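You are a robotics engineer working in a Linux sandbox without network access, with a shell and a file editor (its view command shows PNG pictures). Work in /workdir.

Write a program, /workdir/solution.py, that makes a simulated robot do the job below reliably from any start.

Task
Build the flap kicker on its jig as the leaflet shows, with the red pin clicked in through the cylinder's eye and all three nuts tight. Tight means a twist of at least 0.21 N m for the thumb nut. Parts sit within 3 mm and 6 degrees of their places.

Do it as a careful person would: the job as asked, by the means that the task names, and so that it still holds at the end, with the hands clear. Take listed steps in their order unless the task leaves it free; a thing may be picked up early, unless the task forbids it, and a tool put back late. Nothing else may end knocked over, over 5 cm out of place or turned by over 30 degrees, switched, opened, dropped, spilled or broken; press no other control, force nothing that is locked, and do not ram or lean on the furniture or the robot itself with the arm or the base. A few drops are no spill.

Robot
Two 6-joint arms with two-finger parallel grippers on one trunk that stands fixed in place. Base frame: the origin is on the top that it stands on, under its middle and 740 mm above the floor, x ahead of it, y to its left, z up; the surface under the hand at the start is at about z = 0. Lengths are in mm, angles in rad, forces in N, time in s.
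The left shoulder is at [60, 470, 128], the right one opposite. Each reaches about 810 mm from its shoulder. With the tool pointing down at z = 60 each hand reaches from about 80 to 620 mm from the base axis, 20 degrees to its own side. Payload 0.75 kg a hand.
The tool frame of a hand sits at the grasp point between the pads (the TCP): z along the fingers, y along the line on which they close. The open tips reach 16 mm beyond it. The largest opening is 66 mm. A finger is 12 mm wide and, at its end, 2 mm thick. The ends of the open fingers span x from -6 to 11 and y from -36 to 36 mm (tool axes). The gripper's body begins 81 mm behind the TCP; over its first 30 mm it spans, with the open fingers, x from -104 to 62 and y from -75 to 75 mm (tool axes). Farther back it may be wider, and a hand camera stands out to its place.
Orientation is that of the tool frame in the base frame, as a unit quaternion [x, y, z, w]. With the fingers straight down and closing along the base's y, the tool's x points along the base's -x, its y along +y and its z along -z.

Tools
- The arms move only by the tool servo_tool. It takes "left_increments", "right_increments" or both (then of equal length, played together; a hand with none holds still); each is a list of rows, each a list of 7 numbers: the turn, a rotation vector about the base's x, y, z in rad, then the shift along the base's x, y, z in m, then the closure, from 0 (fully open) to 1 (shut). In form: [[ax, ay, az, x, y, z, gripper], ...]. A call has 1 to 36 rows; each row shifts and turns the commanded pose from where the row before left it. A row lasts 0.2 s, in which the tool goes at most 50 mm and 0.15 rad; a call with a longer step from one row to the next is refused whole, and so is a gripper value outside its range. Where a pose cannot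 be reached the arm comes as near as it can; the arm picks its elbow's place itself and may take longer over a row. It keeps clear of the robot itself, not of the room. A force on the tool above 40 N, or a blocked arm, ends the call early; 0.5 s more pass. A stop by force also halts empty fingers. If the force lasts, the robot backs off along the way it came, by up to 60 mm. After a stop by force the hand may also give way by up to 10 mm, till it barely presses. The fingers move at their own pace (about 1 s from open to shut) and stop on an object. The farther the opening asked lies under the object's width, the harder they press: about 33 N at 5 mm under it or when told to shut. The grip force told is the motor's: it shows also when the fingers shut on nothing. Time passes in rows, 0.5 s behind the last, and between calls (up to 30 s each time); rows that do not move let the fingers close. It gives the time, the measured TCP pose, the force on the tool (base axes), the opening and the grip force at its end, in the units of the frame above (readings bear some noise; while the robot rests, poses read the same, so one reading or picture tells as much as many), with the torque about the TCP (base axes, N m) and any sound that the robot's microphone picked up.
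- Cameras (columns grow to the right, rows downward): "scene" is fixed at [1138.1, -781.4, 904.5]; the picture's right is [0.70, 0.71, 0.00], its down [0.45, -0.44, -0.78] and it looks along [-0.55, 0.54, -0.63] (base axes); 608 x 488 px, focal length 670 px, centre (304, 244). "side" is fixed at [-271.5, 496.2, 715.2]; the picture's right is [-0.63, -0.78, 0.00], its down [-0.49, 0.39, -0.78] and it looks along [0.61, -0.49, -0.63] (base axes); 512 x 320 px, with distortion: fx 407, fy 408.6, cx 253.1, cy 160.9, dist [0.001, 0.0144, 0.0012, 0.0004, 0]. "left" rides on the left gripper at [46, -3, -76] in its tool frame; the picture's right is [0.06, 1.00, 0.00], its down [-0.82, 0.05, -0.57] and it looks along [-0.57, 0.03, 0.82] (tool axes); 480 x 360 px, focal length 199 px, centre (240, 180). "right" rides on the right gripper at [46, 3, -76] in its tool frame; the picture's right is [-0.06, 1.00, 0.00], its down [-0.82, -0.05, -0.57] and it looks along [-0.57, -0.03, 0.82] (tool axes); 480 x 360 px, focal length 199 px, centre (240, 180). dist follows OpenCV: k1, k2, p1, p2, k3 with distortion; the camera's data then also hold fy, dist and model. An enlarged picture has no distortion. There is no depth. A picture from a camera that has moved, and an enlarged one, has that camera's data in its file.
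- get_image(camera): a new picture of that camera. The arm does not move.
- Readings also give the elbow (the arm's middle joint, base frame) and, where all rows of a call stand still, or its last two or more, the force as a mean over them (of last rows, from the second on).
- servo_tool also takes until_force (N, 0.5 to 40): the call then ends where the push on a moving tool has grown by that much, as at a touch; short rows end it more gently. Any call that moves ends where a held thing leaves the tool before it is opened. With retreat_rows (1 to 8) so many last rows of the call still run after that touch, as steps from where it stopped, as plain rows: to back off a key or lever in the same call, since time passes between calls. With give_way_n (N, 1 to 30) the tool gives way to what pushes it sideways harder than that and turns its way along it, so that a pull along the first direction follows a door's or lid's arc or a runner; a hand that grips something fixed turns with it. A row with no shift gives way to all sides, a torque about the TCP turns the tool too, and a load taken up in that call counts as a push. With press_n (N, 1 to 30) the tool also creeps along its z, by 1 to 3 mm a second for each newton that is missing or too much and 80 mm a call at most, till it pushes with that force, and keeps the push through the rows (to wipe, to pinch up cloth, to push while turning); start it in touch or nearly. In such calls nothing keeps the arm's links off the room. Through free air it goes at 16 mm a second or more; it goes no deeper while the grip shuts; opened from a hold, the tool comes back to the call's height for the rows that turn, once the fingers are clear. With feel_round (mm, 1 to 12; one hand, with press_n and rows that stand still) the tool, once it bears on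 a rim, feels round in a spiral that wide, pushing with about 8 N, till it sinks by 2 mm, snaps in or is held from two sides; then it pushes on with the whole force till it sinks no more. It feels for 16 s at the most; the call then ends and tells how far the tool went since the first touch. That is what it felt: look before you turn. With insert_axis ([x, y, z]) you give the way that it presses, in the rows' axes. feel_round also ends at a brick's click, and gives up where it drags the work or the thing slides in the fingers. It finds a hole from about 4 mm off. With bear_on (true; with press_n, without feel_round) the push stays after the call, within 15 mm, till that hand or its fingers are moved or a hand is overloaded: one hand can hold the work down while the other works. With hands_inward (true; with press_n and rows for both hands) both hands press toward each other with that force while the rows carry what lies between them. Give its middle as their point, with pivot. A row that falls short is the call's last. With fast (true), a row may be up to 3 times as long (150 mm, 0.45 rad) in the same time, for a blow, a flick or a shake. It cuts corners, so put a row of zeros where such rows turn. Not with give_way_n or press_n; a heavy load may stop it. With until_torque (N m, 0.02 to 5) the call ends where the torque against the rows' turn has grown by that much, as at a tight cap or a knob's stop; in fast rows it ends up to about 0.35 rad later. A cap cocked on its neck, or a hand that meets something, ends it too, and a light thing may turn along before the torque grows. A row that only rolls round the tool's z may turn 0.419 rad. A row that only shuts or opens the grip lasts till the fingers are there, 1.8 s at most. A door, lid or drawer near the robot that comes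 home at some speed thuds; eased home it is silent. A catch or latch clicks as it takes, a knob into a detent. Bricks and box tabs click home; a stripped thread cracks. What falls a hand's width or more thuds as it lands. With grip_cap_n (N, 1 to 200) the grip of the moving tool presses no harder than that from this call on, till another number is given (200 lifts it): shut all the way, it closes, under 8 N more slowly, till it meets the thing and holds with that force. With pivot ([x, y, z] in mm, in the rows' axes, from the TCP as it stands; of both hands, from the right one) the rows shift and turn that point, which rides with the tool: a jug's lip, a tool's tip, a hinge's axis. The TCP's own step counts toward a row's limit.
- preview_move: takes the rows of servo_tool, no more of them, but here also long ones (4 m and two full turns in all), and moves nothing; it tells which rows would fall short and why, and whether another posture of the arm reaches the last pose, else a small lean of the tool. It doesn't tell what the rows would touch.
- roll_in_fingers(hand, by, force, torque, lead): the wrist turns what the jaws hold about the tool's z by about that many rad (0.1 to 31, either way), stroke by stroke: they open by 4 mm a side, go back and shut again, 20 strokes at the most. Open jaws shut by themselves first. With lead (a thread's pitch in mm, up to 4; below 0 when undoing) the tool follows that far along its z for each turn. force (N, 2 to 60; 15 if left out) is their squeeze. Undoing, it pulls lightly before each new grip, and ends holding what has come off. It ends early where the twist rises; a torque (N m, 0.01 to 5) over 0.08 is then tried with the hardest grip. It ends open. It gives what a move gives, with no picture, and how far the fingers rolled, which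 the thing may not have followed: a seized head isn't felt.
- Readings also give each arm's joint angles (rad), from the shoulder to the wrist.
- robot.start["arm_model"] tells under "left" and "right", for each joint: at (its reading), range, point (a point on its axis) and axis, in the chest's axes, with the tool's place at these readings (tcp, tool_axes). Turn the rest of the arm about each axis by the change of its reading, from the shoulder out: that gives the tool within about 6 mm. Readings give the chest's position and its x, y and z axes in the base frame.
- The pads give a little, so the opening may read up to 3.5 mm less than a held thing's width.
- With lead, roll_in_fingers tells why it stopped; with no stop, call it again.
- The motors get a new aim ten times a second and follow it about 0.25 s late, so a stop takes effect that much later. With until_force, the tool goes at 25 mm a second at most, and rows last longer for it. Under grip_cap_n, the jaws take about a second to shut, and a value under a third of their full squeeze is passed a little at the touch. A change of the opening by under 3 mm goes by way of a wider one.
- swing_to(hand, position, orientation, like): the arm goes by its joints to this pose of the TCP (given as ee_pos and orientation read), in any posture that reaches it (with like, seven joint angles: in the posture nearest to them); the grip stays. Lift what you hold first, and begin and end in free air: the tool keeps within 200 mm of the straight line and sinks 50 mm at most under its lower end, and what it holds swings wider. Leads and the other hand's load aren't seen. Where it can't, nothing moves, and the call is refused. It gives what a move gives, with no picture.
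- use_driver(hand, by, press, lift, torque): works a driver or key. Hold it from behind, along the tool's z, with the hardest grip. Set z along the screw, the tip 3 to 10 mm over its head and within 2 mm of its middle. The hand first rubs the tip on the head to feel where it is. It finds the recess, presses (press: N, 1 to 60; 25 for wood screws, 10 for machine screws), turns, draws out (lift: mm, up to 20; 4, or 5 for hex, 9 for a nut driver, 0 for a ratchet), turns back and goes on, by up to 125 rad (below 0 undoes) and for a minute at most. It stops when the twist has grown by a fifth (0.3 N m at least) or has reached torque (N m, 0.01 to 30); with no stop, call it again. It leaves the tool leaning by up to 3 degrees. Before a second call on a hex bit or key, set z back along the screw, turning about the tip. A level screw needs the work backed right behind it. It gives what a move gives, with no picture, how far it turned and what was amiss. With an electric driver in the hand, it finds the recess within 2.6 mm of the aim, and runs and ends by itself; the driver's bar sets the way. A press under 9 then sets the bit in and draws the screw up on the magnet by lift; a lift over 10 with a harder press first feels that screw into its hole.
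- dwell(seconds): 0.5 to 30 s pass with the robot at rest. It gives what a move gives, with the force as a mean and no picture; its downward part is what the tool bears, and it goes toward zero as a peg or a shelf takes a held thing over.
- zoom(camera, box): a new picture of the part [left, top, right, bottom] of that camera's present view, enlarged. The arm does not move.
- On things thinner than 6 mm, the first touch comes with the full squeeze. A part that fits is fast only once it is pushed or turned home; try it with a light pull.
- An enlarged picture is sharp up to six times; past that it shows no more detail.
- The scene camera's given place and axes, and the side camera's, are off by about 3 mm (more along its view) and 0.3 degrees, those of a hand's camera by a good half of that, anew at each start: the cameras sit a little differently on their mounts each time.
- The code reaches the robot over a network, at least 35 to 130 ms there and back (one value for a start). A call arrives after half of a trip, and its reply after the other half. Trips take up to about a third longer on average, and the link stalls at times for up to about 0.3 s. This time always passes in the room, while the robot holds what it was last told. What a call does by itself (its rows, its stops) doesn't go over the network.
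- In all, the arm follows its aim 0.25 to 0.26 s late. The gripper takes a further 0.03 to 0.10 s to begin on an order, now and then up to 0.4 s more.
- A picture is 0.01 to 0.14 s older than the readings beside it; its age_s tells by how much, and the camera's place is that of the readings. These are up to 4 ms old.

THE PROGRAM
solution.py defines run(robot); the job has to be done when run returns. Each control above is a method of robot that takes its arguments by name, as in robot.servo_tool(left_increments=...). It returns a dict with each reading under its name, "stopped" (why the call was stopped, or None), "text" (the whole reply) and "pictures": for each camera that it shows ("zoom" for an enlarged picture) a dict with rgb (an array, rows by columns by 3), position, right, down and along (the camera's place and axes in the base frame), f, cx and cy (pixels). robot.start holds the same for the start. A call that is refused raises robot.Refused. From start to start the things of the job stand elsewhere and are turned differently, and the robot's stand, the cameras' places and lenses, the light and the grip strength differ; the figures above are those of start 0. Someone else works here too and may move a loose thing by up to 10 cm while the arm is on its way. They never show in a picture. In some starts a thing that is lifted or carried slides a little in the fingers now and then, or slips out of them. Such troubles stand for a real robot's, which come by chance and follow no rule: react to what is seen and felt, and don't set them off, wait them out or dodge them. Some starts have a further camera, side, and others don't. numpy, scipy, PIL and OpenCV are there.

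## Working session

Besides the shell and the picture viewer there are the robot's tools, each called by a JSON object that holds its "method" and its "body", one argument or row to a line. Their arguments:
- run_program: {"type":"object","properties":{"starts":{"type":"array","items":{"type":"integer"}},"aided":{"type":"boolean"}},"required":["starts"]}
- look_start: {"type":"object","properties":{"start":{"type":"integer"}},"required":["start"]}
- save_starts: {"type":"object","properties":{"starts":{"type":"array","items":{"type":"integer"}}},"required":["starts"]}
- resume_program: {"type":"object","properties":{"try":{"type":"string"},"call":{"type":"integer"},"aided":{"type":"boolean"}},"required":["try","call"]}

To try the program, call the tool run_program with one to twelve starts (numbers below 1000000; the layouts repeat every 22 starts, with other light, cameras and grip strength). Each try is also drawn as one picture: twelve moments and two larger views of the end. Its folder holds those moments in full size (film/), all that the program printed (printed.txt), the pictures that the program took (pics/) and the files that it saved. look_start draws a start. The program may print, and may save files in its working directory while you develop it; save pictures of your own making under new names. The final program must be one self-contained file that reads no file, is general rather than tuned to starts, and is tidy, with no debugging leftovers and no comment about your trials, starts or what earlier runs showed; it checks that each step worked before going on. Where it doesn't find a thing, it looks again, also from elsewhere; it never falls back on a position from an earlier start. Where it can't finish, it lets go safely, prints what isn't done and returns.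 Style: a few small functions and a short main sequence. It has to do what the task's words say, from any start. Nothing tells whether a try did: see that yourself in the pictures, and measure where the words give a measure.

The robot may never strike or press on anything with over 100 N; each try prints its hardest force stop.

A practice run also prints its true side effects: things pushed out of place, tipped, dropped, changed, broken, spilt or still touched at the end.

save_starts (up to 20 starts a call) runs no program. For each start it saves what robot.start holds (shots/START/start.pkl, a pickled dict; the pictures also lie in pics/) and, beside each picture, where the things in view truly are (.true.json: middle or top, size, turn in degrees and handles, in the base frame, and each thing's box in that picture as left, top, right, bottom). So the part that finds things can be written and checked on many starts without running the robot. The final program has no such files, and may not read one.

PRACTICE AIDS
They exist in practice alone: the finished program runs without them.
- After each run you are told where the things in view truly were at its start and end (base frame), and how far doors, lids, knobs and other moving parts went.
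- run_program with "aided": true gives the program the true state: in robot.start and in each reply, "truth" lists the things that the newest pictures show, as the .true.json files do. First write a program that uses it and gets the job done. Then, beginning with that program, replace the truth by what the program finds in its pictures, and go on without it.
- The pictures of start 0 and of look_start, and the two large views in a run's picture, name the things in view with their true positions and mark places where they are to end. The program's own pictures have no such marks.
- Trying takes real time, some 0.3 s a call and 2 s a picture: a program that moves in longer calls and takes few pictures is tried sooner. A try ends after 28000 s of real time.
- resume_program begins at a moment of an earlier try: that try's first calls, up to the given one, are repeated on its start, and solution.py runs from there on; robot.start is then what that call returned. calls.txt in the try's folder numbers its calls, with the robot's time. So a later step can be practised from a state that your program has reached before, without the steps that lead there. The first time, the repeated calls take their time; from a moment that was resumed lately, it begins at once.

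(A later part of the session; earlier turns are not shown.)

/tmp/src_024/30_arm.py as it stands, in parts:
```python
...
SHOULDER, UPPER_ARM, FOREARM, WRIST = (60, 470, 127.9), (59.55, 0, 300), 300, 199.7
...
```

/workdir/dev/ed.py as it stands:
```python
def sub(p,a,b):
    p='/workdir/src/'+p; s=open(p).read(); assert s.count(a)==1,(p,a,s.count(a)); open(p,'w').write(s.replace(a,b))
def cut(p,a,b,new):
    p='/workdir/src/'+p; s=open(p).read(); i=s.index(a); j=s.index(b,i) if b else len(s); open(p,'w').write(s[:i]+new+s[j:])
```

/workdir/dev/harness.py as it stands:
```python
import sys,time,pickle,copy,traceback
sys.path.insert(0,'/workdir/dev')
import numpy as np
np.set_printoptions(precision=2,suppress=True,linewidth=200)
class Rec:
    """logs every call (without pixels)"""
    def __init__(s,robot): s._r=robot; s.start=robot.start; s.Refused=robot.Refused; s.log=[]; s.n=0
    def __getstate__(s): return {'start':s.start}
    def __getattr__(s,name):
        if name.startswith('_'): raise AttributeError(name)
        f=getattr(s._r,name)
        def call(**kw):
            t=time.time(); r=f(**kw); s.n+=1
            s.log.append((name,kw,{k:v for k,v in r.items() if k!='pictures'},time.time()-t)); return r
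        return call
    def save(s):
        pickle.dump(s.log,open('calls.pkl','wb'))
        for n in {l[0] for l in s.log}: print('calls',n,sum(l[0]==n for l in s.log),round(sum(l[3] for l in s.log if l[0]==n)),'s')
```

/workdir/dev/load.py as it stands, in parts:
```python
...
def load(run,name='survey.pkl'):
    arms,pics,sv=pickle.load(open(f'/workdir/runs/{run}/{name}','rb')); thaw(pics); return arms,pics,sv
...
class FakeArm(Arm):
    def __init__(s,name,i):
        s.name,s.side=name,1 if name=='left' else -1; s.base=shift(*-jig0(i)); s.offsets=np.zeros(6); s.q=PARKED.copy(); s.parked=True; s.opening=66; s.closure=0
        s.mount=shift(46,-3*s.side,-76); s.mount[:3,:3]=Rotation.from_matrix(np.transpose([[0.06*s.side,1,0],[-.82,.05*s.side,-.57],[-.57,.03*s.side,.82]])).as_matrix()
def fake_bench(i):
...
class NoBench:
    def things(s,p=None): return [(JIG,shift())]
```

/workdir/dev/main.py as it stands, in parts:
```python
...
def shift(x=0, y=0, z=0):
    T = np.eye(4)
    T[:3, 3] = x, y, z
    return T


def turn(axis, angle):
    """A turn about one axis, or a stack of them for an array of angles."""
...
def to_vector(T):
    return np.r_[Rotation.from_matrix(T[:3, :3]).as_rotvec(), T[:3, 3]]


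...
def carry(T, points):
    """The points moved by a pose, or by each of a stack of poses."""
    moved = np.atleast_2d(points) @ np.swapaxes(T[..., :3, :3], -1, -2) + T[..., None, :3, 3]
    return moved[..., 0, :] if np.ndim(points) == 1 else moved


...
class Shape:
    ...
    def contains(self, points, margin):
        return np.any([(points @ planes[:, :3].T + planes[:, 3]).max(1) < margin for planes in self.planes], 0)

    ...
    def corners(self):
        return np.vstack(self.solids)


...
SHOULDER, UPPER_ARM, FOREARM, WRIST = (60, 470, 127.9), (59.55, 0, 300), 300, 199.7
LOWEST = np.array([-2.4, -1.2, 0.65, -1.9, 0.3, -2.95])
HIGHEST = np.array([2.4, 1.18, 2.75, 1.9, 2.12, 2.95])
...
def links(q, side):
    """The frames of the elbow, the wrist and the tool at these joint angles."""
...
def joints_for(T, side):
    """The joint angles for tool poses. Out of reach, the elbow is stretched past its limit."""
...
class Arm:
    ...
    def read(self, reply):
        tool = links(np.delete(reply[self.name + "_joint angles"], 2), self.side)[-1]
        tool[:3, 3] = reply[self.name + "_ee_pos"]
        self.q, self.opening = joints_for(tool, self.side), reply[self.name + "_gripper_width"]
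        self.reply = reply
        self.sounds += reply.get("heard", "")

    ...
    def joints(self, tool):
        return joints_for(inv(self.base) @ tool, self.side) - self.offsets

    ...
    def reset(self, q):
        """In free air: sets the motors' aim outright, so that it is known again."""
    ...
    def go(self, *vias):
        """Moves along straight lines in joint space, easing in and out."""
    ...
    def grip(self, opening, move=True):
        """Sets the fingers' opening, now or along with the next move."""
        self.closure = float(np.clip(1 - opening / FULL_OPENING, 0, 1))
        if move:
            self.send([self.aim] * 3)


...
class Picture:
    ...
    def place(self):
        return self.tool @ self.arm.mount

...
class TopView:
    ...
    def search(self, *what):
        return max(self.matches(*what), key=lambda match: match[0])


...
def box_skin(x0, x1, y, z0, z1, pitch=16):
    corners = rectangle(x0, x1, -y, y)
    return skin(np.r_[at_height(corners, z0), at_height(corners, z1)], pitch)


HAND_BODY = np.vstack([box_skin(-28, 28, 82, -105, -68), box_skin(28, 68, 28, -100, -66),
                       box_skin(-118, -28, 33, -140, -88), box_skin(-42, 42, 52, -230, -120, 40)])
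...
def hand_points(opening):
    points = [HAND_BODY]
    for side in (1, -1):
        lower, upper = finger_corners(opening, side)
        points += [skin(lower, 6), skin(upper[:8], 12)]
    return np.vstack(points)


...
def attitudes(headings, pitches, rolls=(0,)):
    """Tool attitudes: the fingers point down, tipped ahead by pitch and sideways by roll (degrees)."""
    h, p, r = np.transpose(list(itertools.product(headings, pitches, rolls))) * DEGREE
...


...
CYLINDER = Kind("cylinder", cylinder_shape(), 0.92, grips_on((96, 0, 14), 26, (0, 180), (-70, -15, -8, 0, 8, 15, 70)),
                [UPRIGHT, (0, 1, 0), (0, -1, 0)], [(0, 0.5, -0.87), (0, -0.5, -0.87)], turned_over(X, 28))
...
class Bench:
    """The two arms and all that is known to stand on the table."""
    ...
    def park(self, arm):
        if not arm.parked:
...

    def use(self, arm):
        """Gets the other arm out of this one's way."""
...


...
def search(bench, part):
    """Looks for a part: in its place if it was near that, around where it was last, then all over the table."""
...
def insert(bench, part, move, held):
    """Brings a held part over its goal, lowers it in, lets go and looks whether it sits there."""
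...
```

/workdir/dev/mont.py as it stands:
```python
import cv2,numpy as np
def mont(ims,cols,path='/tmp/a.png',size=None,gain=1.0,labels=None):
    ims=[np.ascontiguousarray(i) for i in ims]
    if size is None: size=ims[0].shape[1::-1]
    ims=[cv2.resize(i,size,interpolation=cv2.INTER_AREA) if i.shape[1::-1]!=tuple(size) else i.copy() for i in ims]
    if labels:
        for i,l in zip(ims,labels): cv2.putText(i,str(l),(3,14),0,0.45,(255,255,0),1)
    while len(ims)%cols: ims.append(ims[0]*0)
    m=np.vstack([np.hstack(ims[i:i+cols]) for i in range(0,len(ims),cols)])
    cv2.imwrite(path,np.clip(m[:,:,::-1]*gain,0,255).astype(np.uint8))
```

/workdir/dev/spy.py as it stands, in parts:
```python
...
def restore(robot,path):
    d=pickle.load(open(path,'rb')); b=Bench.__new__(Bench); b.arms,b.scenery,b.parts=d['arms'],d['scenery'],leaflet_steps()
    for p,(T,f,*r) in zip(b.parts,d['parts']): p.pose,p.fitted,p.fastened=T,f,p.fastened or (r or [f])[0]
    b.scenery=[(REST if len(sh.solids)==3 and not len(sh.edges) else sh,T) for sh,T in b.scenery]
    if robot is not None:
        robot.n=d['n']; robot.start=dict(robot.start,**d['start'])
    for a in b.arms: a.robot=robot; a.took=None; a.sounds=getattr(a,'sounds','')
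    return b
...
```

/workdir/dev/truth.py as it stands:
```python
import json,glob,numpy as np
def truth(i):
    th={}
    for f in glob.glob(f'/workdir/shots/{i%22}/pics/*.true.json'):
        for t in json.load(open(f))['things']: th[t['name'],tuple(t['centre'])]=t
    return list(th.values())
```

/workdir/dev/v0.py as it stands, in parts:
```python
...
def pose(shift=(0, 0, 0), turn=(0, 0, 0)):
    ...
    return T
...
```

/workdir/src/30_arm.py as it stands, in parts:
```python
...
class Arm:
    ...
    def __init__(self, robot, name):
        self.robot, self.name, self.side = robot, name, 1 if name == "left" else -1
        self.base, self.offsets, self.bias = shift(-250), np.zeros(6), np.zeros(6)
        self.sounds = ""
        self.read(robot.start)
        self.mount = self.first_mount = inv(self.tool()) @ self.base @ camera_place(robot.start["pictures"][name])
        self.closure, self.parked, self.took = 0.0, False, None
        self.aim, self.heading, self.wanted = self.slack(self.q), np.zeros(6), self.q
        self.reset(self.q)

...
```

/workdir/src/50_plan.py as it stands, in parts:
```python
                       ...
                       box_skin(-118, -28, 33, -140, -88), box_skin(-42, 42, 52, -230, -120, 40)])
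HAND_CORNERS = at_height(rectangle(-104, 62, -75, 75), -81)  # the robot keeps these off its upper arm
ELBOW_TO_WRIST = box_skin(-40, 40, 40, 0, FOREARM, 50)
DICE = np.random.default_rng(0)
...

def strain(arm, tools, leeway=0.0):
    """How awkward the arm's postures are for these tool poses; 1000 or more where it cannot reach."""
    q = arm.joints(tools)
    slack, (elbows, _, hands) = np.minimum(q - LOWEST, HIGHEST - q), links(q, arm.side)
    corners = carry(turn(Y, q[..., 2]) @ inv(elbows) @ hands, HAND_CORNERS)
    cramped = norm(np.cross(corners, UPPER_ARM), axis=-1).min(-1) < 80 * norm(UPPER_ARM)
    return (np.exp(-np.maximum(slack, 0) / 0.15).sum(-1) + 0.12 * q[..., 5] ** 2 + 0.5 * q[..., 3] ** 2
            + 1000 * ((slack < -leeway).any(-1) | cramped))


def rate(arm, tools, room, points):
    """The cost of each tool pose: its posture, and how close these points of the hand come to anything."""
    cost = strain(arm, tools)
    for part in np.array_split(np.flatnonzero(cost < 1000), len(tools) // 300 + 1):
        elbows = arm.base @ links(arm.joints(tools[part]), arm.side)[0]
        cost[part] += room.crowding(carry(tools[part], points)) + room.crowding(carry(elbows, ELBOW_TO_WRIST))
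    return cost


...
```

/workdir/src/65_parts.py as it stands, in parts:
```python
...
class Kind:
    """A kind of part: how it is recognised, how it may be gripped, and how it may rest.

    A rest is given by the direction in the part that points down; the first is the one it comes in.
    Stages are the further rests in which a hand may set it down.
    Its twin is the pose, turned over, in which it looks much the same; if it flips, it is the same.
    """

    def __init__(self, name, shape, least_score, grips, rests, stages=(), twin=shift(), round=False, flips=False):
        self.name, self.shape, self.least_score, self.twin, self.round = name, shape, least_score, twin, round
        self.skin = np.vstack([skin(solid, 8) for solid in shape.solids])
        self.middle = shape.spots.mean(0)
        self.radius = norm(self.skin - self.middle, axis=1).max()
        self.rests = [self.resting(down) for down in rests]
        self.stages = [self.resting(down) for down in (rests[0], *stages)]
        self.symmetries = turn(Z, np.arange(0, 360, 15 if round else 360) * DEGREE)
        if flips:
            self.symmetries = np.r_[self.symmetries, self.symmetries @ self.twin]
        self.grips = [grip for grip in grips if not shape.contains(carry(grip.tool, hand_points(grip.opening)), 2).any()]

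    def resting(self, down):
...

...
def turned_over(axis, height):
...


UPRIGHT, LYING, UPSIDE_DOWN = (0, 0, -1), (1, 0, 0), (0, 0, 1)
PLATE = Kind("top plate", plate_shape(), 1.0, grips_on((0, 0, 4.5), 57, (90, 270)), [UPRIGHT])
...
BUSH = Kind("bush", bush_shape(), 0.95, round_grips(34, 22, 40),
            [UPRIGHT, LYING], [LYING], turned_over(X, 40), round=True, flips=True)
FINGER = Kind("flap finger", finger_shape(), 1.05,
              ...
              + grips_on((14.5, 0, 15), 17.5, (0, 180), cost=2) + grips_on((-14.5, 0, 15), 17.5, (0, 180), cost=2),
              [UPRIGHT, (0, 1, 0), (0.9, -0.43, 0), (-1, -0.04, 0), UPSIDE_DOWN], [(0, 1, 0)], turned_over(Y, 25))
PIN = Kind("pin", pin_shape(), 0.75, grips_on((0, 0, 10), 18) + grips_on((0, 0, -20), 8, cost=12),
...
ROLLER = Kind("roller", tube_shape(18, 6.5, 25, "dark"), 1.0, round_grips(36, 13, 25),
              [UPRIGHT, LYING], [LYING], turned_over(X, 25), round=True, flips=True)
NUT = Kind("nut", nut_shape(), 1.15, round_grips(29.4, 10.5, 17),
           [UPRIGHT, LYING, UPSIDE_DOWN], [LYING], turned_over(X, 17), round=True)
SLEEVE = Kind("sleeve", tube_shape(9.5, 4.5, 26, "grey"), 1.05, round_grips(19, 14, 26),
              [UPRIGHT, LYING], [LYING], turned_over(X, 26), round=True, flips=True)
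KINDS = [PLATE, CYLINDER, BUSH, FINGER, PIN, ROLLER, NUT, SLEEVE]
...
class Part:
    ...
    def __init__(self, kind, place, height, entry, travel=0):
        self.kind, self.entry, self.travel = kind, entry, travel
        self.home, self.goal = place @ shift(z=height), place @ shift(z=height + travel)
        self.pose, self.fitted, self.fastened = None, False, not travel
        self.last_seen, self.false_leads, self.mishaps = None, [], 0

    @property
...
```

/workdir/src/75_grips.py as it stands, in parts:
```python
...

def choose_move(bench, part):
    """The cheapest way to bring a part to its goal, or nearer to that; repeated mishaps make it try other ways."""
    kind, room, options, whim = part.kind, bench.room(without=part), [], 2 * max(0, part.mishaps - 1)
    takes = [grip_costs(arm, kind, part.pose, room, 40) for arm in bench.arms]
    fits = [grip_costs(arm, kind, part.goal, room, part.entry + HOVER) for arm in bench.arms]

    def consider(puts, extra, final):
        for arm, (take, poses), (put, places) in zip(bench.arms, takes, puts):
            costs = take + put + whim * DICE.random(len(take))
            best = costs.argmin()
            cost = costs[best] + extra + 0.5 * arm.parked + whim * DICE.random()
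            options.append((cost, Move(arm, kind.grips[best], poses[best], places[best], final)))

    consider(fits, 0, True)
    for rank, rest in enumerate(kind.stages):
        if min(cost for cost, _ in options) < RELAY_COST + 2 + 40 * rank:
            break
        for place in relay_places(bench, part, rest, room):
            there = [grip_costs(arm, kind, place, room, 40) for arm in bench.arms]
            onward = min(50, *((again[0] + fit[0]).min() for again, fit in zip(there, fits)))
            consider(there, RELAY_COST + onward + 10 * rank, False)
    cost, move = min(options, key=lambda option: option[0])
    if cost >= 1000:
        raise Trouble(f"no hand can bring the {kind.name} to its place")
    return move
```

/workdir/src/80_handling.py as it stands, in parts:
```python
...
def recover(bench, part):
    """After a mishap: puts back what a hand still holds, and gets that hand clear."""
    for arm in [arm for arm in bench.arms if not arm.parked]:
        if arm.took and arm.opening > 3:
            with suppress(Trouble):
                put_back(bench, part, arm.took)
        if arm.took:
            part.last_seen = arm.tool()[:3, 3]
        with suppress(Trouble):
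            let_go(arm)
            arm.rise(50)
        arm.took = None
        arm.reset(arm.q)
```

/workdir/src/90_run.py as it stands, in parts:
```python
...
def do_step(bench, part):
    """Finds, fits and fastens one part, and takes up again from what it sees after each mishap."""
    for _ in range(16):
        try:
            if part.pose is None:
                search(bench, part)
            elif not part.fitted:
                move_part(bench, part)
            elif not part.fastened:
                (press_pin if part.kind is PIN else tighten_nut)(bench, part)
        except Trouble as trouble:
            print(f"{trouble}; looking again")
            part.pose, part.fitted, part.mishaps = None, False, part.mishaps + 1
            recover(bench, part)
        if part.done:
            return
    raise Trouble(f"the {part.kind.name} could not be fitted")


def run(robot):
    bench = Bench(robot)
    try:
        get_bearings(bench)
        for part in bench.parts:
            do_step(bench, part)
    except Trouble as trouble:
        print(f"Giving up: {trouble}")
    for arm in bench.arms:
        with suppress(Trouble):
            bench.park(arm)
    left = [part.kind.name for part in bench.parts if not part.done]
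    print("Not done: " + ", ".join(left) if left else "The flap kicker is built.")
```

View /tmp/b.png

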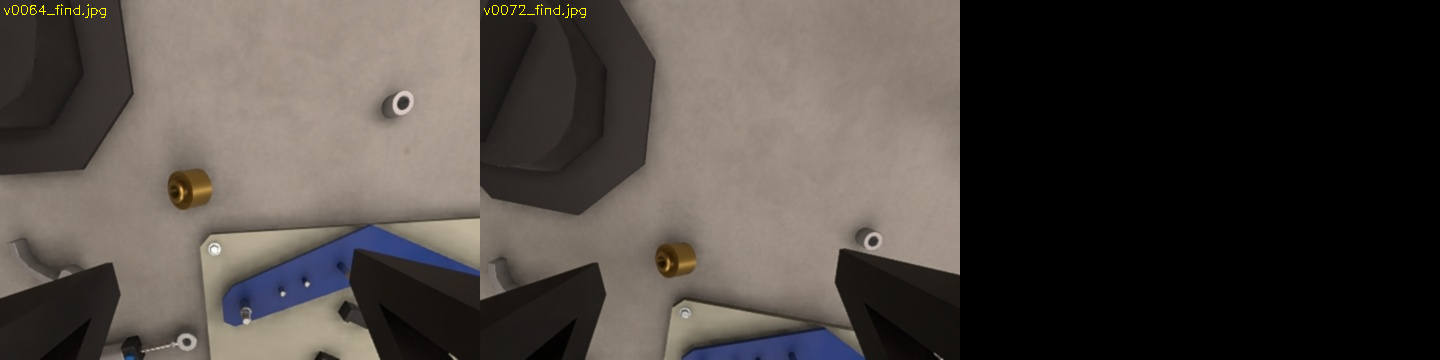

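View /tmp/a.png

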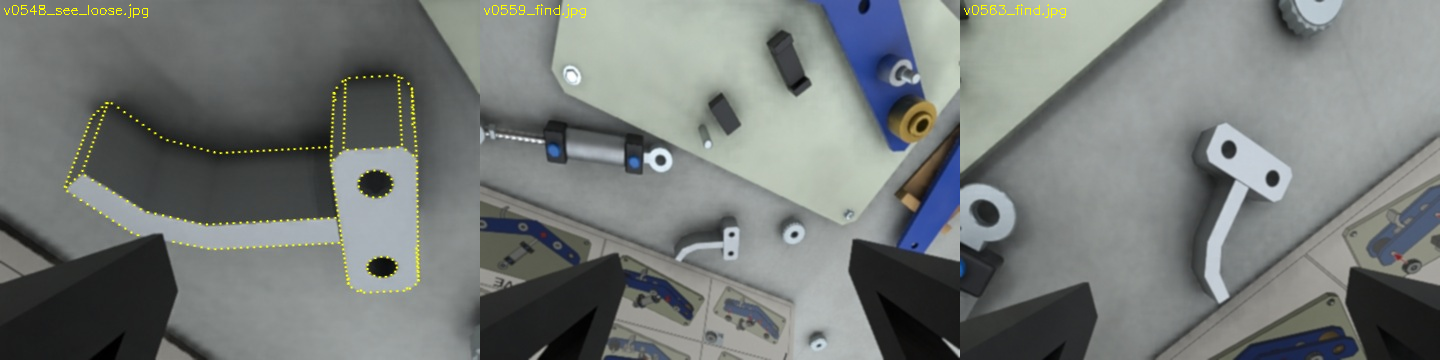

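```bash
cd /workdir; cat > /tmp/t.py <<'EOF'
exec(open('/workdir/dev/load.py').read())
import glob
C=box_skin(-104,62,75,-111,-81,15)
for f in sorted(glob.glob('/workdir/runs/025_*/calls.pkl')):
    L=pickle.load(open(f,'rb'))
    for hand,side in(('left',1),('right',-1)):
        for k,(n,kw,r,t) in enumerate(L):
            if isinstance(r,dict) and n=='servo_tool' and hand+'_increments' in kw and any("robot's body" in str(v) for v in r.values()):
                q=np.delete(r[hand+'_joint angles'],2); e,w,T=links(q,side); up=e@turn(Y,-q[2])@shift(*-np.array(UPPER_ARM))
                def dist(P):
                    Q=carry(inv(up)@T,P); a=np.array(UPPER_ARM); s=np.clip(Q@a/(a@a),0,1); d=norm(Q-s[:,None]*a,axis=1); j=d.argmin(); return round(d[j]),round(s[j],2),P[j].round().tolist(),carry(T,P[j]).round().tolist()
                print(f.split('/')[-2],k,q.round(2).tolist(),dist(C),dist(HAND_BODY))
EOF
python3 /tmp/t.py | sed 's/np.float64//g'; sed -n 436,444p runs/025_start14/log.txt | cut -c1-150
```

```text
025_start14 480 [2.05, -0.1, 2.57, -0.61, 1.23, -0.51] (93, (0.12), [62.0, -75.0, -91.0], [64.0, 374.0, 155.0]) (93, (0.0), [28.0, -82.0, -68.0], [53.0, 378.0, 115.0])
025_start14 493 [2.07, -0.11, 2.58, -0.6, 1.24, -0.51] (90, (0.12), [62.0, -75.0, -91.0], [62.0, 378.0, 157.0]) (89, (0.0), [28.0, -82.0, -68.0], [52.0, 382.0, 117.0])
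025_start14 506 [1.88, -0.22, 2.64, -0.57, 1.07, -0.71] (94, (0.01), [34.0, -75.0, -91.0], [75.0, 377.0, 134.0]) (88, (0.0), [28.0, -82.0, -80.0], [74.0, 384.0, 121.0])
025_start14 520 [1.83, -0.23, 2.65, -0.6, 1.05, 2.42] (96, (0.04), [-35.0, 75.0, -101.0], [79.0, 376.0, 141.0]) (89, (0.0), [-28.0, 82.0, -93.0], [76.0, 383.0, 131.0])
025_start14 534 [1.87, -0.23, 2.65, -0.58, 1.06, -0.71] (94, (0.01), [34.0, -75.0, -91.0], [78.0, 378.0, 133.0]) (87, (0.0), [28.0, -82.0, -93.0], [70.0, 383.0, 131.0])
025_start14 553 [1.94, -0.18, 2.63, -0.62, 1.14, 2.52] (93, (0.14), [-62.0, 75.0, -111.0], [78.0, 378.0, 169.0]) (88, (0.0), [-28.0, 82.0, -80.0], [68.0, 383.0, 123.0])
025_start14 567 [1.94, -0.18, 2.63, -0.62, 1.14, 2.52] (93, (0.14), [-62.0, 75.0, -111.0], [78.0, 378.0, 168.0]) (88, (0.0), [-28.0, 82.0, -80.0], [68.0, 382.0, 123.0])
025_start14 581 [1.82, -0.23, 2.65, -0.6, 1.05, 2.41] (96, (0.04), [-35.0, 75.0, -101.0], [80.0, 376.0, 141.0]) (89, (0.0), [-28.0, 82.0, -93.0], [77.0, 383.0, 131.0])
[476 t839]   release glide miss [-0.9 -1.1 -1. ] z 128.9 F [ 1. -1. -4.]
[477 t841]   grip 66 -> 64.8 0.1
[478 t841] <genexpr> found 0.96 rot [-0.03 -0.37 -0.13] xyz [-0.9  -0.37 -0.92]
[478 t841] SEATED True 0.0
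[478 t841] CHECKPOINT 7
[478 t841] MOVE pin left w 18 tilt 43 40 [-110.  360.    9.] [13. 30. 84.] True
[480 t848] see_loose found 0.82 rot [-0.   -0.   -0.79] xyz [-1.29  1.82 -0.26]
[481 t850] reply {'left hand out of reach, approached as far as the arm can': "row 2 (row 2: the arm would meet the robot's body; short by 5.0 mm and 
[481 t850] TROUBLE the left arm was stopped: out of reach
```

```bash
cd /workdir; cat > solution.py <<'EOF'
import sys; sys.path.insert(0,'/workdir/dev')
import pickle, time
from main import *
def run(robot):
    bench=Bench(robot); bench.park(bench.arms[0]); arm=bench.arms[1]; arm.base=shift()
    q0=np.array([1.0,0.0,1.6,0,1.4,0]); arm.go(q0); arm.reset(q0); T0=links(arm.aim,1)[-1]
    rng=np.random.default_rng(1); out=[]; t0=time.time()
    while len(out)<700 and time.time()-t0<900:
        a=-rng.uniform(0.2,1.9); u=np.array([np.cos(a),np.sin(a),0]); z=rng.uniform(5,60)
        R=attitudes([rng.uniform(0,360)],[rng.uniform(-60,60)],[rng.uniform(-35,35)])[0]
        Ts=[shift(*(np.array([60,470,0])+r*u+(0,0,h)))@R for r,h in((330,z+100),(330,z),(90,z))]
        q=arm.joints(np.array([Ts[0],Ts[1],shift(*(-130*u))@Ts[1]]))
        if (q<LOWEST).any() or (q>HIGHEST).any() or abs(q[0,5])>2.6: continue
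        path=[T0]+list(links(np.linspace(arm.aim,q[0],7)[1:],1)[-1])+Ts[1:]
        rows=[[*to_vector(b@inv(a_))[:3],*(b-a_)[:3,3]/1000,0] for a_,b in zip(path,path[1:])]
        try: r=robot.preview_move(left_increments=np.array(rows).tolist())
        except robot.Refused as e: print(e); continue
        out.append((Ts,r['text']))
        if len(out)<4: print(r['text'][:500])
    pickle.dump(out,open('prev.pkl','wb')); print(len(out),time.time()-t0)
EOF
```

```text
(no output)
```

{"method": "run_program", "body": {
  "starts": [14]
}}

```text
start 14: the program ran to its end; ended at 84 s after 706 calls; force stops 0; side effects: none; picture: runs/026_start14/film.png
truly, at the start (base frame, mm): spacer sleeve middle [115.0, -248.0, 13.0], turned 157.0 degrees; spacer sleeve middle [416.0, -367.0, 13.0], turned -174.0 degrees; pivot bush middle [490.0, -356.0, 20.0], turned 87.0 degrees; flap finger middle [473.0, -15.0, 13.0], turned 6.0 degrees; nose roller middle [50.0, -119.0, 12.0], turned -133.0 degrees; air cylinder middle [247.0, -467.0, 18.0], turned -107.0 degrees; cheek plate middle [352.0, 189.0, 22.0], turned 1.0 degrees; lock pin middle [159.0, 314.0, 7.0], turned -79.0 degrees; thumb nut middle [383.0, 315.0, 9.0], turned -30.0 degrees; thumb nut middle [104.0, 213.0, 9.0], turned 13.0 degrees; thumb nut middle [368.0, 366.0, 9.0], turned -87.0 degrees; plywood rest middle [352.0, 192.0, 9.0], turned -89.0 degrees; pin block middle [250.0, 335.0, 17.0], turned -90.0 degrees; leaflet middle [637.0, 65.0, 133.0], turned -88.0 degrees
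truly, at the end (base frame, mm): spacer sleeve middle [115.0, -248.0, 13.0], turned 157.0 degrees; spacer sleeve middle [416.0, -367.0, 13.0], turned -174.0 degrees; pivot bush middle [490.0, -356.0, 20.0], turned 87.0 degrees; flap finger middle [473.0, -15.0, 13.0], turned 6.0 degrees; nose roller middle [50.0, -119.0, 12.0], turned -133.0 degrees; air cylinder middle [247.0, -467.0, 18.0], turned -107.0 degrees; cheek plate middle [352.0, 189.0, 22.0], turned 1.0 degrees; lock pin middle [159.0, 314.0, 7.0], turned -79.0 degrees; thumb nut middle [383.0, 315.0, 9.0], turned -30.0 degrees; thumb nut middle [104.0, 213.0, 9.0], turned 13.0 degrees; thumb nut middle [368.0, 366.0, 9.0], turned -87.0 degrees; plywood rest middle [352.0, 192.0, 9.0], turned -89.0 degrees; pin block middle [250.0, 335.0, 17.0], turned -90.0 degrees; leaflet middle [637.0, 65.0, 133.0], turned -88.0 degrees
left hand would fall short: row 8 (row 8: the arm would meet the robot's body; short by 65.0 mm and 0.0 rad; no clear posture reaches the last pose from here)
left hand would fall short: row 8 (row 8: the arm would meet the robot's body; short by 41.0 mm and 0.0 rad; no clear posture reaches the last pose from here)
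left hand would fall short: row 8 (row 8: the arm would meet the robot's body; short by 119.0 mm and 0.0 rad; no clear posture reaches the last pose from here)
700 244.76150798797607
```

```bash
cd /workdir; cat > dev/t_self.py <<'EOF'
exec(open('/workdir/dev/load.py').read())
import re,collections
out=pickle.load(open('/workdir/runs/026_start14/prev.pkl','rb')); B=[]; cnt=collections.Counter()
for Ts,t in out:
    m=re.search(r"row (\d+): ([^;]*); short by ([\d.]+) mm",t); cnt[m and (m[1],m[2])]+=1
    if m and m[1]=='8' and 'body' in m[2]:
        u=Ts[1][:3,3]-Ts[2][:3,3]; u/=norm(u); B.append(shift(*(u*float(m[3])))@Ts[2])
B=np.array(B); print(cnt); q=joints_for(B,1); e,w,T=links(q,1); up=e@turn(Y,-q[:,2])@shift(*-np.array(UPPER_ARM))
import matplotlib; matplotlib.use('Agg'); import matplotlib.pyplot as plt
f,ax=plt.subplots(2,3,figsize=(15,9)); ax=ax.ravel()
S=np.array([60,470,128.])
for k,P in enumerate((S,S-(0,0,60))):
    s=np.array([carry(inv(t),P) for t in B]); c=ax[3*k].scatter(s[:,0],s[:,1],c=s[:,2],s=8); plt.colorbar(c); ax[3*k].axis('equal')
    ax[3*k+1].scatter(np.hypot(s[:,0],s[:,1]),s[:,2],c=np.arctan2(abs(s[:,1]),s[:,0]),s=8); ax[3*k+1].axis('equal')
H=hand_points(66); P=carry(B,H); d=np.where(P[...,2]<150,norm(P[...,:2]-S[:2],axis=-1),999).min(1)
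C=carry(inv(up)@B,box_skin(-104,62,75,-111,-81,15)); a=np.array(UPPER_ARM); s=np.clip(C@a/(a@a),0,1); d2=norm(C-s[...,None]*a,axis=-1).min(1)
s=np.array([carry(inv(t),S) for t in B]); ang=np.degrees(np.arctan2(abs(s[:,1]),s[:,0]))
ax[2].scatter(ang,np.minimum(d,200),c=s[:,2],s=8); ax[5].scatter(ang,d2,c=s[:,2],s=8)
plt.tight_layout(); plt.savefig('/tmp/a.png',dpi=85); pickle.dump(B,open('/tmp/B.pkl','wb'))
EOF
python3 dev/t_self.py
```

```text
Counter({('8', "the arm would meet the robot's body"): 659, ('7', "the arm would meet the robot's body"): 16, ('6', "the arm would meet the robot's body"): 13, ('5', "the arm would meet the robot's body"): 10, ('4', "the arm would meet the robot's body"): 2})Traceback (most recent call last):
  File "/workdir/dev/t_self.py", line 9, in <module>
    import matplotlib; matplotlib.use('Agg'); import matplotlib.pyplot as plt
    ^^^^^^^^^^^^^^^^^
ModuleNotFoundError: No module named 'matplotlib'
```

View /tmp/a.png

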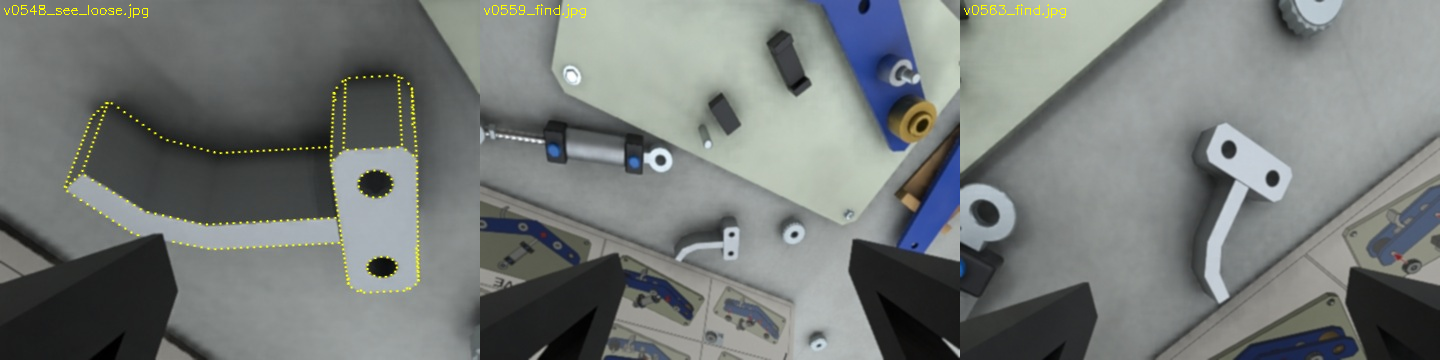

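```bash
cd /workdir; python3 - <<'EOF'
s=open('dev/t_self.py').read(); s=s[:s.index('import matplotlib')]
s+='''
pickle.dump(B,open('/tmp/B.pkl','wb'))
S=np.array([60,470,128.]); U=inv(up)@B; a=np.array(UPPER_ARM)
def dists(P,h=128):
    W=carry(B,P); d1=norm(np.concatenate([W[...,:2]-S[:2],np.maximum(W[...,2:]-h,0)],-1),axis=-1)
    C=carry(U,P); s=np.clip(C@a/(a@a),0,1); return d1,norm(C-s[...,None]*a,axis=-1)
pc=lambda d:np.percentile(d,[0,5,25,50,75,95,100]).round()
for n,P in(('hand',hand_points(66)),('box',box_skin(-104,62,75,-111,-81,15)),('axis',np.c_[np.zeros((12,2)),np.linspace(-200,0,12)])):
    d1,d2=dists(P); print(n,pc(d1.min(1)),pc(d2.min(1)),pc(np.minimum(d1,d2).min(1)))
rng=np.random.default_rng(0)
for K in(2,3,4,5):
    best=None
    def f(x):
        p=x[2:].reshape(-1,4); d1,d2=dists(p[:,:3],x[0]); return np.minimum(d1,d2+x[1]).__sub__(p[:,3]).min(1)
    for it in range(25):
        x0=np.r_[rng.uniform(90,140),rng.uniform(0,25),np.c_[rng.uniform(-70,40,K),rng.uniform(-60,60,K),rng.uniform(-180,-10,K),rng.uniform(100,130,K)].ravel()]
        r=least_squares(f,x0,loss='soft_l1',max_nfev=60)
        if best is None or r.cost<best.cost: best=r
    print(K,pc(f(best.x)),best.x[:2].round(),best.x[2:].reshape(-1,4).round().tolist())
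'''
open('dev/t_self.py','w').write(s)
EOF
OMP_NUM_THREADS=1 python3 dev/t_self.py
```

```text
Counter({('8', "the arm would meet the robot's body"): 659, ('7', "the arm would meet the robot's body"): 16, ('6', "the arm would meet the robot's body"): 13, ('5', "the arm would meet the robot's body"): 10, ('4', "the arm would meet the robot's body"): 2})
hand [ 27.  72.  89.  98. 106. 116. 120.] [ 27.  73.  90. 100. 109. 120. 136.] [ 27.  72.  89.  97. 105. 114. 118.]
box [ 15.  58.  81.  96. 110. 131. 156.] [ 15.  58.  79.  94. 106. 121. 143.] [ 15.  57.  77.  92. 104. 120. 143.]
axis [110. 131. 147. 157. 170. 185. 216.] [113. 147. 164. 174. 183. 192. 205.] [110. 131. 147. 157. 169. 183. 205.]
2 [-17. -11.  -5.  -0.   5.  16.  59.] [44. 17.] [[-3.0, -30.0, -60.0, 158.0], [-3.0, 31.0, -49.0, 154.0]]
3 [-17. -11.  -4.   0.   4.  13.  23.] [50. 66.] [[-1.0, -36.0, -41.0, 144.0], [-12.0, -1.0, -174.0, 210.0], [-3.0, 32.0, -44.0, 150.0]]
4 [-20. -11.  -4.   0.   4.  10.  24.] [47. 84.] [[-0.0, 28.0, -0.0, 129.0], [-11.0, -3.0, -177.0, 212.0], [-1.0, 37.0, -64.0, 151.0], [-1.0, -36.0, -41.0, 145.0]]
5 [-21. -10.  -4.  -0.   4.   8.  25.] [ 47. 109.] [[-1.0, -32.0, -3.0, 128.0], [-1.0, 38.0, -63.0, 150.0], [-2.0, -36.0, -66.0, 153.0], [-11.0, -2.0, -184.0, 215.0], [-0.0, 28.0, 2.0, 129.0]]
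```

```bash
cd /workdir; cat > /tmp/t.py <<'EOF'
exec(open('/workdir/dev/load.py').read())
import glob
B=pickle.load(open('/tmp/B.pkl','rb'))
def gap(T,side=1): return (norm(carry(T,[(0,36,-45),(0,-36,-45),(-12,0,-177)])-(60,470*side,47),axis=-1)-(148,148,212))
g=gap(B).min(1); print(np.percentile(g,[0,5,25,50,75,90,95,99,100]).round()); a=np.arctan2(B[:,1,3]-470,B[:,0,3]-60)
for lo in np.arange(-1.9,-0.2,0.2): m=(a>lo)&(a<lo+.2); print(round(lo,1),np.percentile(g[m],[5,50,95]).round(),end=' | ')
print()
for f in sorted(glob.glob('/workdir/runs/02[0-5]_*/calls.pkl')):
    L=pickle.load(open(f,'rb'))
    for hand,side in(('left',1),('right',-1)):
        A=[]
        for k,(n,kw,r,t) in enumerate(L):
            if isinstance(r,dict) and n=='servo_tool' and hand+'_increments' in kw:
                T=links(np.delete(r[hand+'_joint angles'],2),side)[-1]; A.append((round(gap(T,side).min()),int(gap(T,side).argmin()),any("robot's body" in str(v) for v in r.values())))
        A.sort()
        if A and A[0][0]<30: print(f.split('/')[-2],hand,A[0][:2],[a[:2] for a in A if a[2]])
EOF
python3 /tmp/t.py | sed 's/np.float64//g'
```

```text
[-16. -12.  -5.  -1.   4.   9.  12.  19.  25.]
-1.9 [-12.  -0.   9.] | -1.7 [-13.  -1.   8.] | -1.5 [-12.  -3.   6.] | -1.3 [-10.  -4.   9.] | -1.1 [-13.  -0.  11.] | -0.9 [-11.   1.  15.] | -0.7 [-6.  2. 13.] | -0.5 [-8.  1. 16.] | -0.3 [-11.  -1.  12.] | 
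020_start2 right (2, 0) []
023_start5 left (10, 1) []
023_start5 right (27, 0) []
023_start8 left (-7, 1) []
023_start8 right (11, 1) []
024_start14 right (-2, 1) []
024_start15 right (-2, 1) [(-2, 1), (-1, 1), (-1, 1), (0, 1), (0, 1)]
025_start14 left (-10, 0) [(-10, 0), (-10, 1), (-10, 1), (-9, 0), (-9, 0), (-9, 0), (-8, 1), (-5, 1)]
025_start14 right (-11, 1) []
025_start15 right (-3, 1) []
025_start16 left (-4, 1) []
025_start16 right (20, 2) []
```

View /workdir/runs/025_start13/film.png

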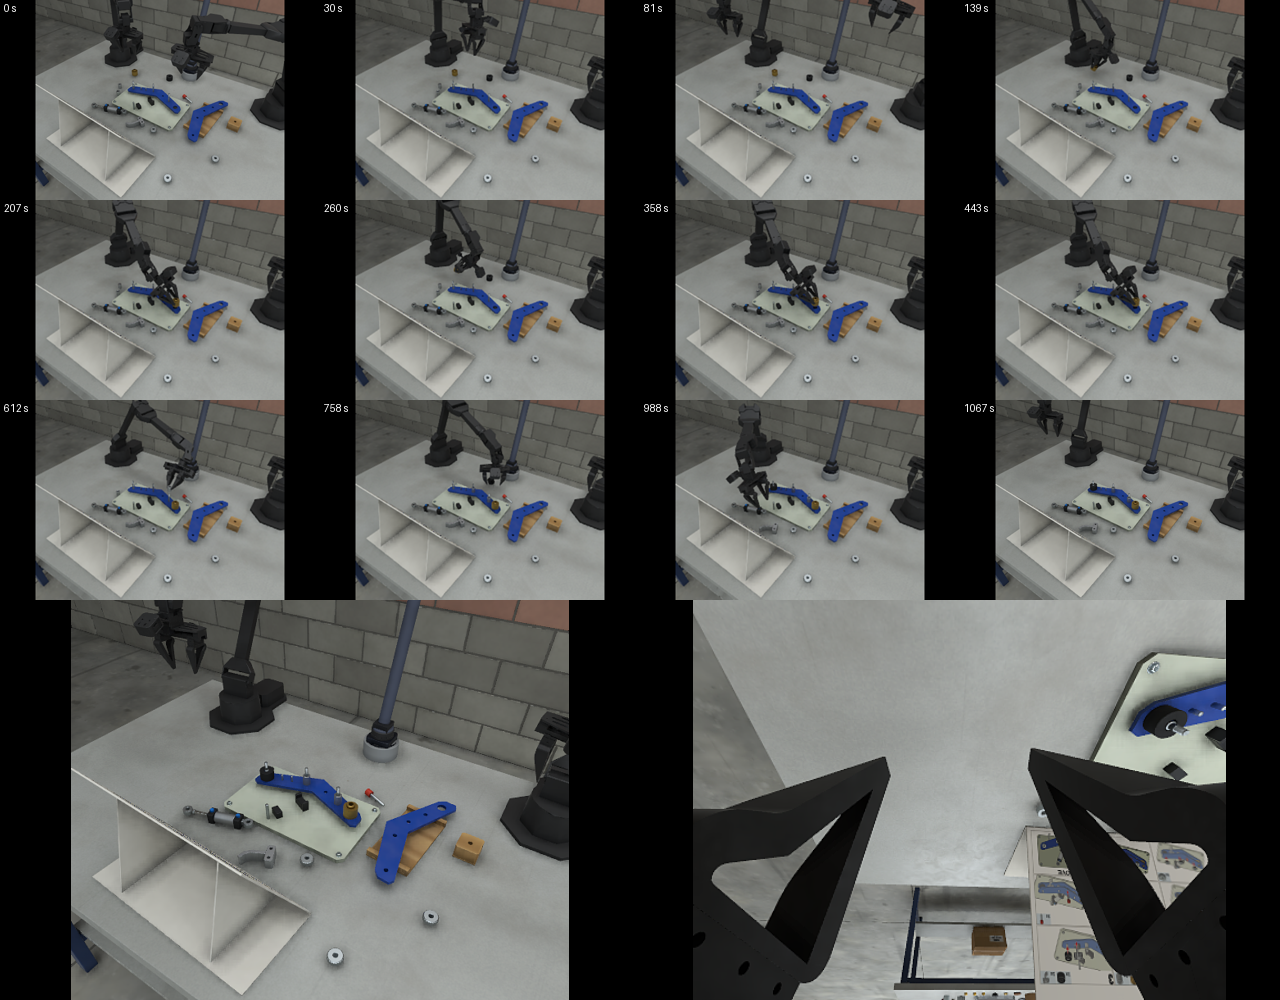

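```bash
cd /workdir; cat > /tmp/e5.py <<'EOF'
exec(open('/workdir/dev/ed.py').read())
cut('50_plan.py','HAND_CORNERS =','ELBOW_TO_WRIST =','')
cut('50_plan.py','def strain','\n\ndef rate','''def strain(arm, tools, leeway=0.0):
    """How awkward the arm's postures are for these tool poses; 1000 or more where it cannot reach.

    The hand should keep off the arm's own foot, and away from postures in which something went wrong.
    """
    q, foot = arm.joints(tools), carry(arm.base, (SHOULDER[X], arm.side * SHOULDER[Y], 47))
    slack = np.minimum(q - LOWEST, HIGHEST - q)
    cramp = (158, 158, 222) - norm(carry(tools, [(0, 36, -45), (0, -36, -45), (-12, 0, -177)]) - foot, axis=-1)
    shunning = sum(np.exp(-np.square((q - bad) / (0.3, 0.3, 0.3, 0.5, 0.4, 1)).sum(-1)) for bad in arm.shunned)
    return (np.exp(-np.maximum(slack, 0) / 0.15).sum(-1) + 0.12 * q[..., 5] ** 2 + 0.5 * q[..., 3] ** 2
            + 0.7 * np.maximum(cramp.max(-1), 0) + 4 * shunning + 1000 * (slack < -leeway).any(-1))
''')
sub('30_arm.py','''        self.sounds = ""
''','''        self.sounds, self.shunned = "", []
''')
sub('65_parts.py','''        self.last_seen, self.false_leads, self.mishaps = None, [], 0
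''','''        self.last_seen, self.false_leads = None, []
''')
sub('65_parts.py','''    Stages are the further rests in which a hand may set it down.
''','''    Stages are the rests in which a hand may set it down, the most useful first.
''')
sub('65_parts.py','''        self.stages = [self.resting(down) for down in (rests[0], *stages)]
''','''        self.stages = [self.resting(down) for down in dict.fromkeys((rests[0], *stages, *rests))]
''')
sub('65_parts.py','''UPRIGHT, LYING, UPSIDE_DOWN = (0, 0, -1), (1, 0, 0), (0, 0, 1)''','''UPRIGHT, LYING, LEANING, UPSIDE_DOWN = (0, 0, -1), (1, 0, 0), (0.66, 0, -0.75), (0, 0, 1)''')
sub('65_parts.py','''[UPRIGHT, LYING], [LYING], turned_over(X, 40)''','''[UPRIGHT, LYING, LEANING], twin=turned_over(X, 40)''')
sub('65_parts.py','''[UPRIGHT, LYING], [LYING], turned_over(X, 25)''','''[UPRIGHT, LYING], twin=turned_over(X, 25)''')
sub('65_parts.py','''[UPRIGHT, LYING], [LYING], turned_over(X, 26)''','''[UPRIGHT, LYING], twin=turned_over(X, 26)''')
sub('65_parts.py','''[UPRIGHT, LYING, UPSIDE_DOWN], [LYING], turned_over(X, 17)''','''[UPRIGHT, LYING, UPSIDE_DOWN, LEANING], twin=turned_over(X, 17)''')
sub('65_parts.py','''UPSIDE_DOWN], [(0, 1, 0)], turned_over(Y, 25)''','''UPSIDE_DOWN], twin=turned_over(Y, 25)''')
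cut('75_grips.py','def choose_move','    takes =','''def choose_move(bench, part):
    """The cheapest way to bring a part to its goal, or nearer to that."""
    kind, room, options = part.kind, bench.room(without=part), []
''')
sub('75_grips.py','''            costs = take + put + whim * DICE.random(len(take))
            best = costs.argmin()
            cost = costs[best] + extra + 0.5 * arm.parked + whim * DICE.random()
''','''            best = np.argmin(take + put)
            cost = take[best] + put[best] + extra + 0.5 * arm.parked
''')
sub('75_grips.py','''            onward = min(50, *(''','''            stays = norm(carry(place - part.pose, kind.middle)[:2]) < 30
            onward = min(50 + 20 * stays, *(''')
sub('90_run.py','''            part.pose, part.fitted, part.mishaps = None, False, part.mishaps + 1
''','''            part.pose, part.fitted = None, False
''')
sub('90_run.py','''    for _ in range(16):
''','''    for arm in bench.arms:
        arm.shunned = []
    for _ in range(16):
''')
sub('80_handling.py','''        if arm.took and arm.opening > 3:
''','''        arm.shunned.append(arm.q)
        if arm.took and arm.opening > 3:
''')
EOF
python3 /tmp/e5.py; dev/build.sh; sed -i 's/s.parked=True; s.opening=66/s.parked=True; s.shunned=[]; s.opening=66/' dev/load.py; sed -i "s/a.took=None; a.sounds/a.took=None; a.shunned=[]; a.sounds/" dev/spy.py;  export OMP_NUM_THREADS=1; python3 dev/t_plan.py 0 1 2 3 4 5 6 7 8 9 > /tmp/plan_b0.txt & python3 dev/t_plan.py 10 11 12 13 14 15 16 17 18 19 > /tmp/plan_b1.txt; wait; diff <(cat /tmp/plan_a0.txt /tmp/plan_a1.txt | sed 's/ [0-9]* s$//; s/([0-9,]*)//g') <(cat /tmp/plan_b0.txt /tmp/plan_b1.txt| sed 's/ [0-9]* s$//; s/([0-9,]*)//g') | grep '^[<>]'
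```

```text
< 2: bus R10 sle R0 sle R5 rol R5 fin w8R5 cyl R0 pla L5 pin L28>55 nut L10 nut L10 nut L35 
> 2: bus R10 sle R0 sle R15 rol R5 fin w8R5 cyl R0 pla L5 pin L28>55 nut L10 nut L10 nut L35 
< 5: bus R0 sle R5 sle R5 rol R0 fin w18R0 cyl R0 pla L10 pin L33>50 nut L0 nut R5 nut L10R0 
< 6: bus L0 sle L0 sle R0 rol R5 fin w8R0 cyl R13 pla L0 pin L43>40 nut L0 nut L10 nut L15 
> 5: bus R0 sle R5 sle R5 rol R0 fin w18R0 cyl R0 pla L10 pin L33>50 nut L0 nut R5 nut L15R5 
> 6: bus L0 sle L0 sle R0 rol R5 fin w8R0 cyl R13 pla L5 pin L43>40 nut L0 nut L10 nut L15 
< 10: bus R35 sle L5 sle R0 rol R10 fin w8R0 cyl R8 pla L0 pin L43>40 nut L5 nut L25 nut L15 
> 10: bus R35 sle L5 sle R0 rol R10 fin w8R0 cyl R8 pla L20 pin L43>40 nut L5 nut L25 nut L15 
< 13: bus R10 sle R5 sle R0 rol R5 fin w18R10 cyl R8 pla L5 pin R23>60 nut L20 nut L10 nut R30 
< 14: bus R10 sle R0 sle R0 rol R0 fin w8R20 cyl R0 pla L5 pin L43>40 nut L0 nut L10 nut L35 
> 13: bus R10 sle R5 sle R0 rol R5 fin w43L20w8R0 cyl R8 pla L5 pin R23>60 nut L20 nut L10 nut R30 
> 14: bus R10 sle R0 sle R0 rol R0 fin w8R20 cyl R9 pla L5 pin *L27>60 nut L0 nut L10 nut L35 
```

```bash
cd /workdir; cat > dev/t_mc.py <<'EOF'
exec(open('/workdir/dev/load.py').read())
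def tilt(T): return np.arccos(np.clip(-T[2,2],-1,1))*57.3
def case(seed):
    rng=np.random.default_rng(seed); i=int(rng.integers(20)); b=fake_bench(i); k=int(rng.choice([0,1,2,3,4,5,7,8,9,10]))
    for p in b.parts[:k]: p.pose=p.home; p.fitted=True
    p=b.parts[k]; kind=p.kind; things=b.things(p); c=carry(p.pose,kind.middle); r=int(rng.integers(len(kind.rests)))
    while True:
        T=shift(*(c[:2]+rng.normal(0,45,2)))@turn(Z,rng.uniform(0,7))@kind.rests[r]
        if kind is CYLINDER: T=shift(*(c[:2]+rng.normal(0,20,2)))@turn(Z,np.arctan2(p.pose[1,0],p.pose[0,0])+rng.normal(0,.3)-np.arctan2(kind.rests[r][1,0],kind.rests[r][0,0]))@kind.rests[r]
        P=carry(T,kind.skin)+(0,0,.5)
        if not any(sh.contains(carry(inv(U),P),0.3).any() or kind.shape.contains(carry(inv(T)@U,sh.corners()),0).any() for sh,U in things): break
    p.pose=T; return i,k,r,b,p
if __name__=='__main__':
  for seed in range(int(sys.argv[1]),int(sys.argv[2])):
    i,k,r,b,p=case(seed); t0=time.time(); s=f'{seed} L{i} {p.kind.name.split()[-1]} rest{r} {carry(p.pose,p.kind.middle)[:2].round()} '; ok='LOOP'
    for n in range(5):
        try: arm,grip,pose,place,final=choose_move(b,p)
        except Trouble: ok='FAIL'; break
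        s+=f" {arm.name[0].upper()}w{grip.width:.0f}{'*'*(grip.opening-grip.width<8.5)} {tilt(pose@grip.tool):.0f}>{tilt(place@grip.tool):.0f}"
        for a in b.arms: a.parked=a is not arm
        p.pose=place
        if p.kind is CYLINDER and abs(place[2,2])<.95 and abs(place[2,2])>.5: p.pose=shift(*carry(place,p.kind.middle)[:2])@turn(Z,np.arctan2(place[1,0],place[0,0]))@p.kind.rests[0]
        if final: ok='ok'; break
    print(ok,s,round(time.time()-t0),'s',flush=True)
EOF
export OMP_NUM_THREADS=1; timeout 560 python3 dev/t_mc.py 0 150 > /tmp/mc0.txt & timeout 560 python3 dev/t_mc.py 150 300 > /tmp/mc1.txt; wait; cat /tmp/mc[01].txt | cut -d' ' -f1 | sort | uniq -c; cat /tmp/mc[01].txt | grep -v '^ok'; cat /tmp/mc[01].txt | awk '$(NF-1)>15' | grep ^ok
```

```text
    300 ok
ok 189 L7 finger rest4 [ 267. -214.]  Rw18 40>50 Rw18 2>2 Rw18 50>40 16 s
```

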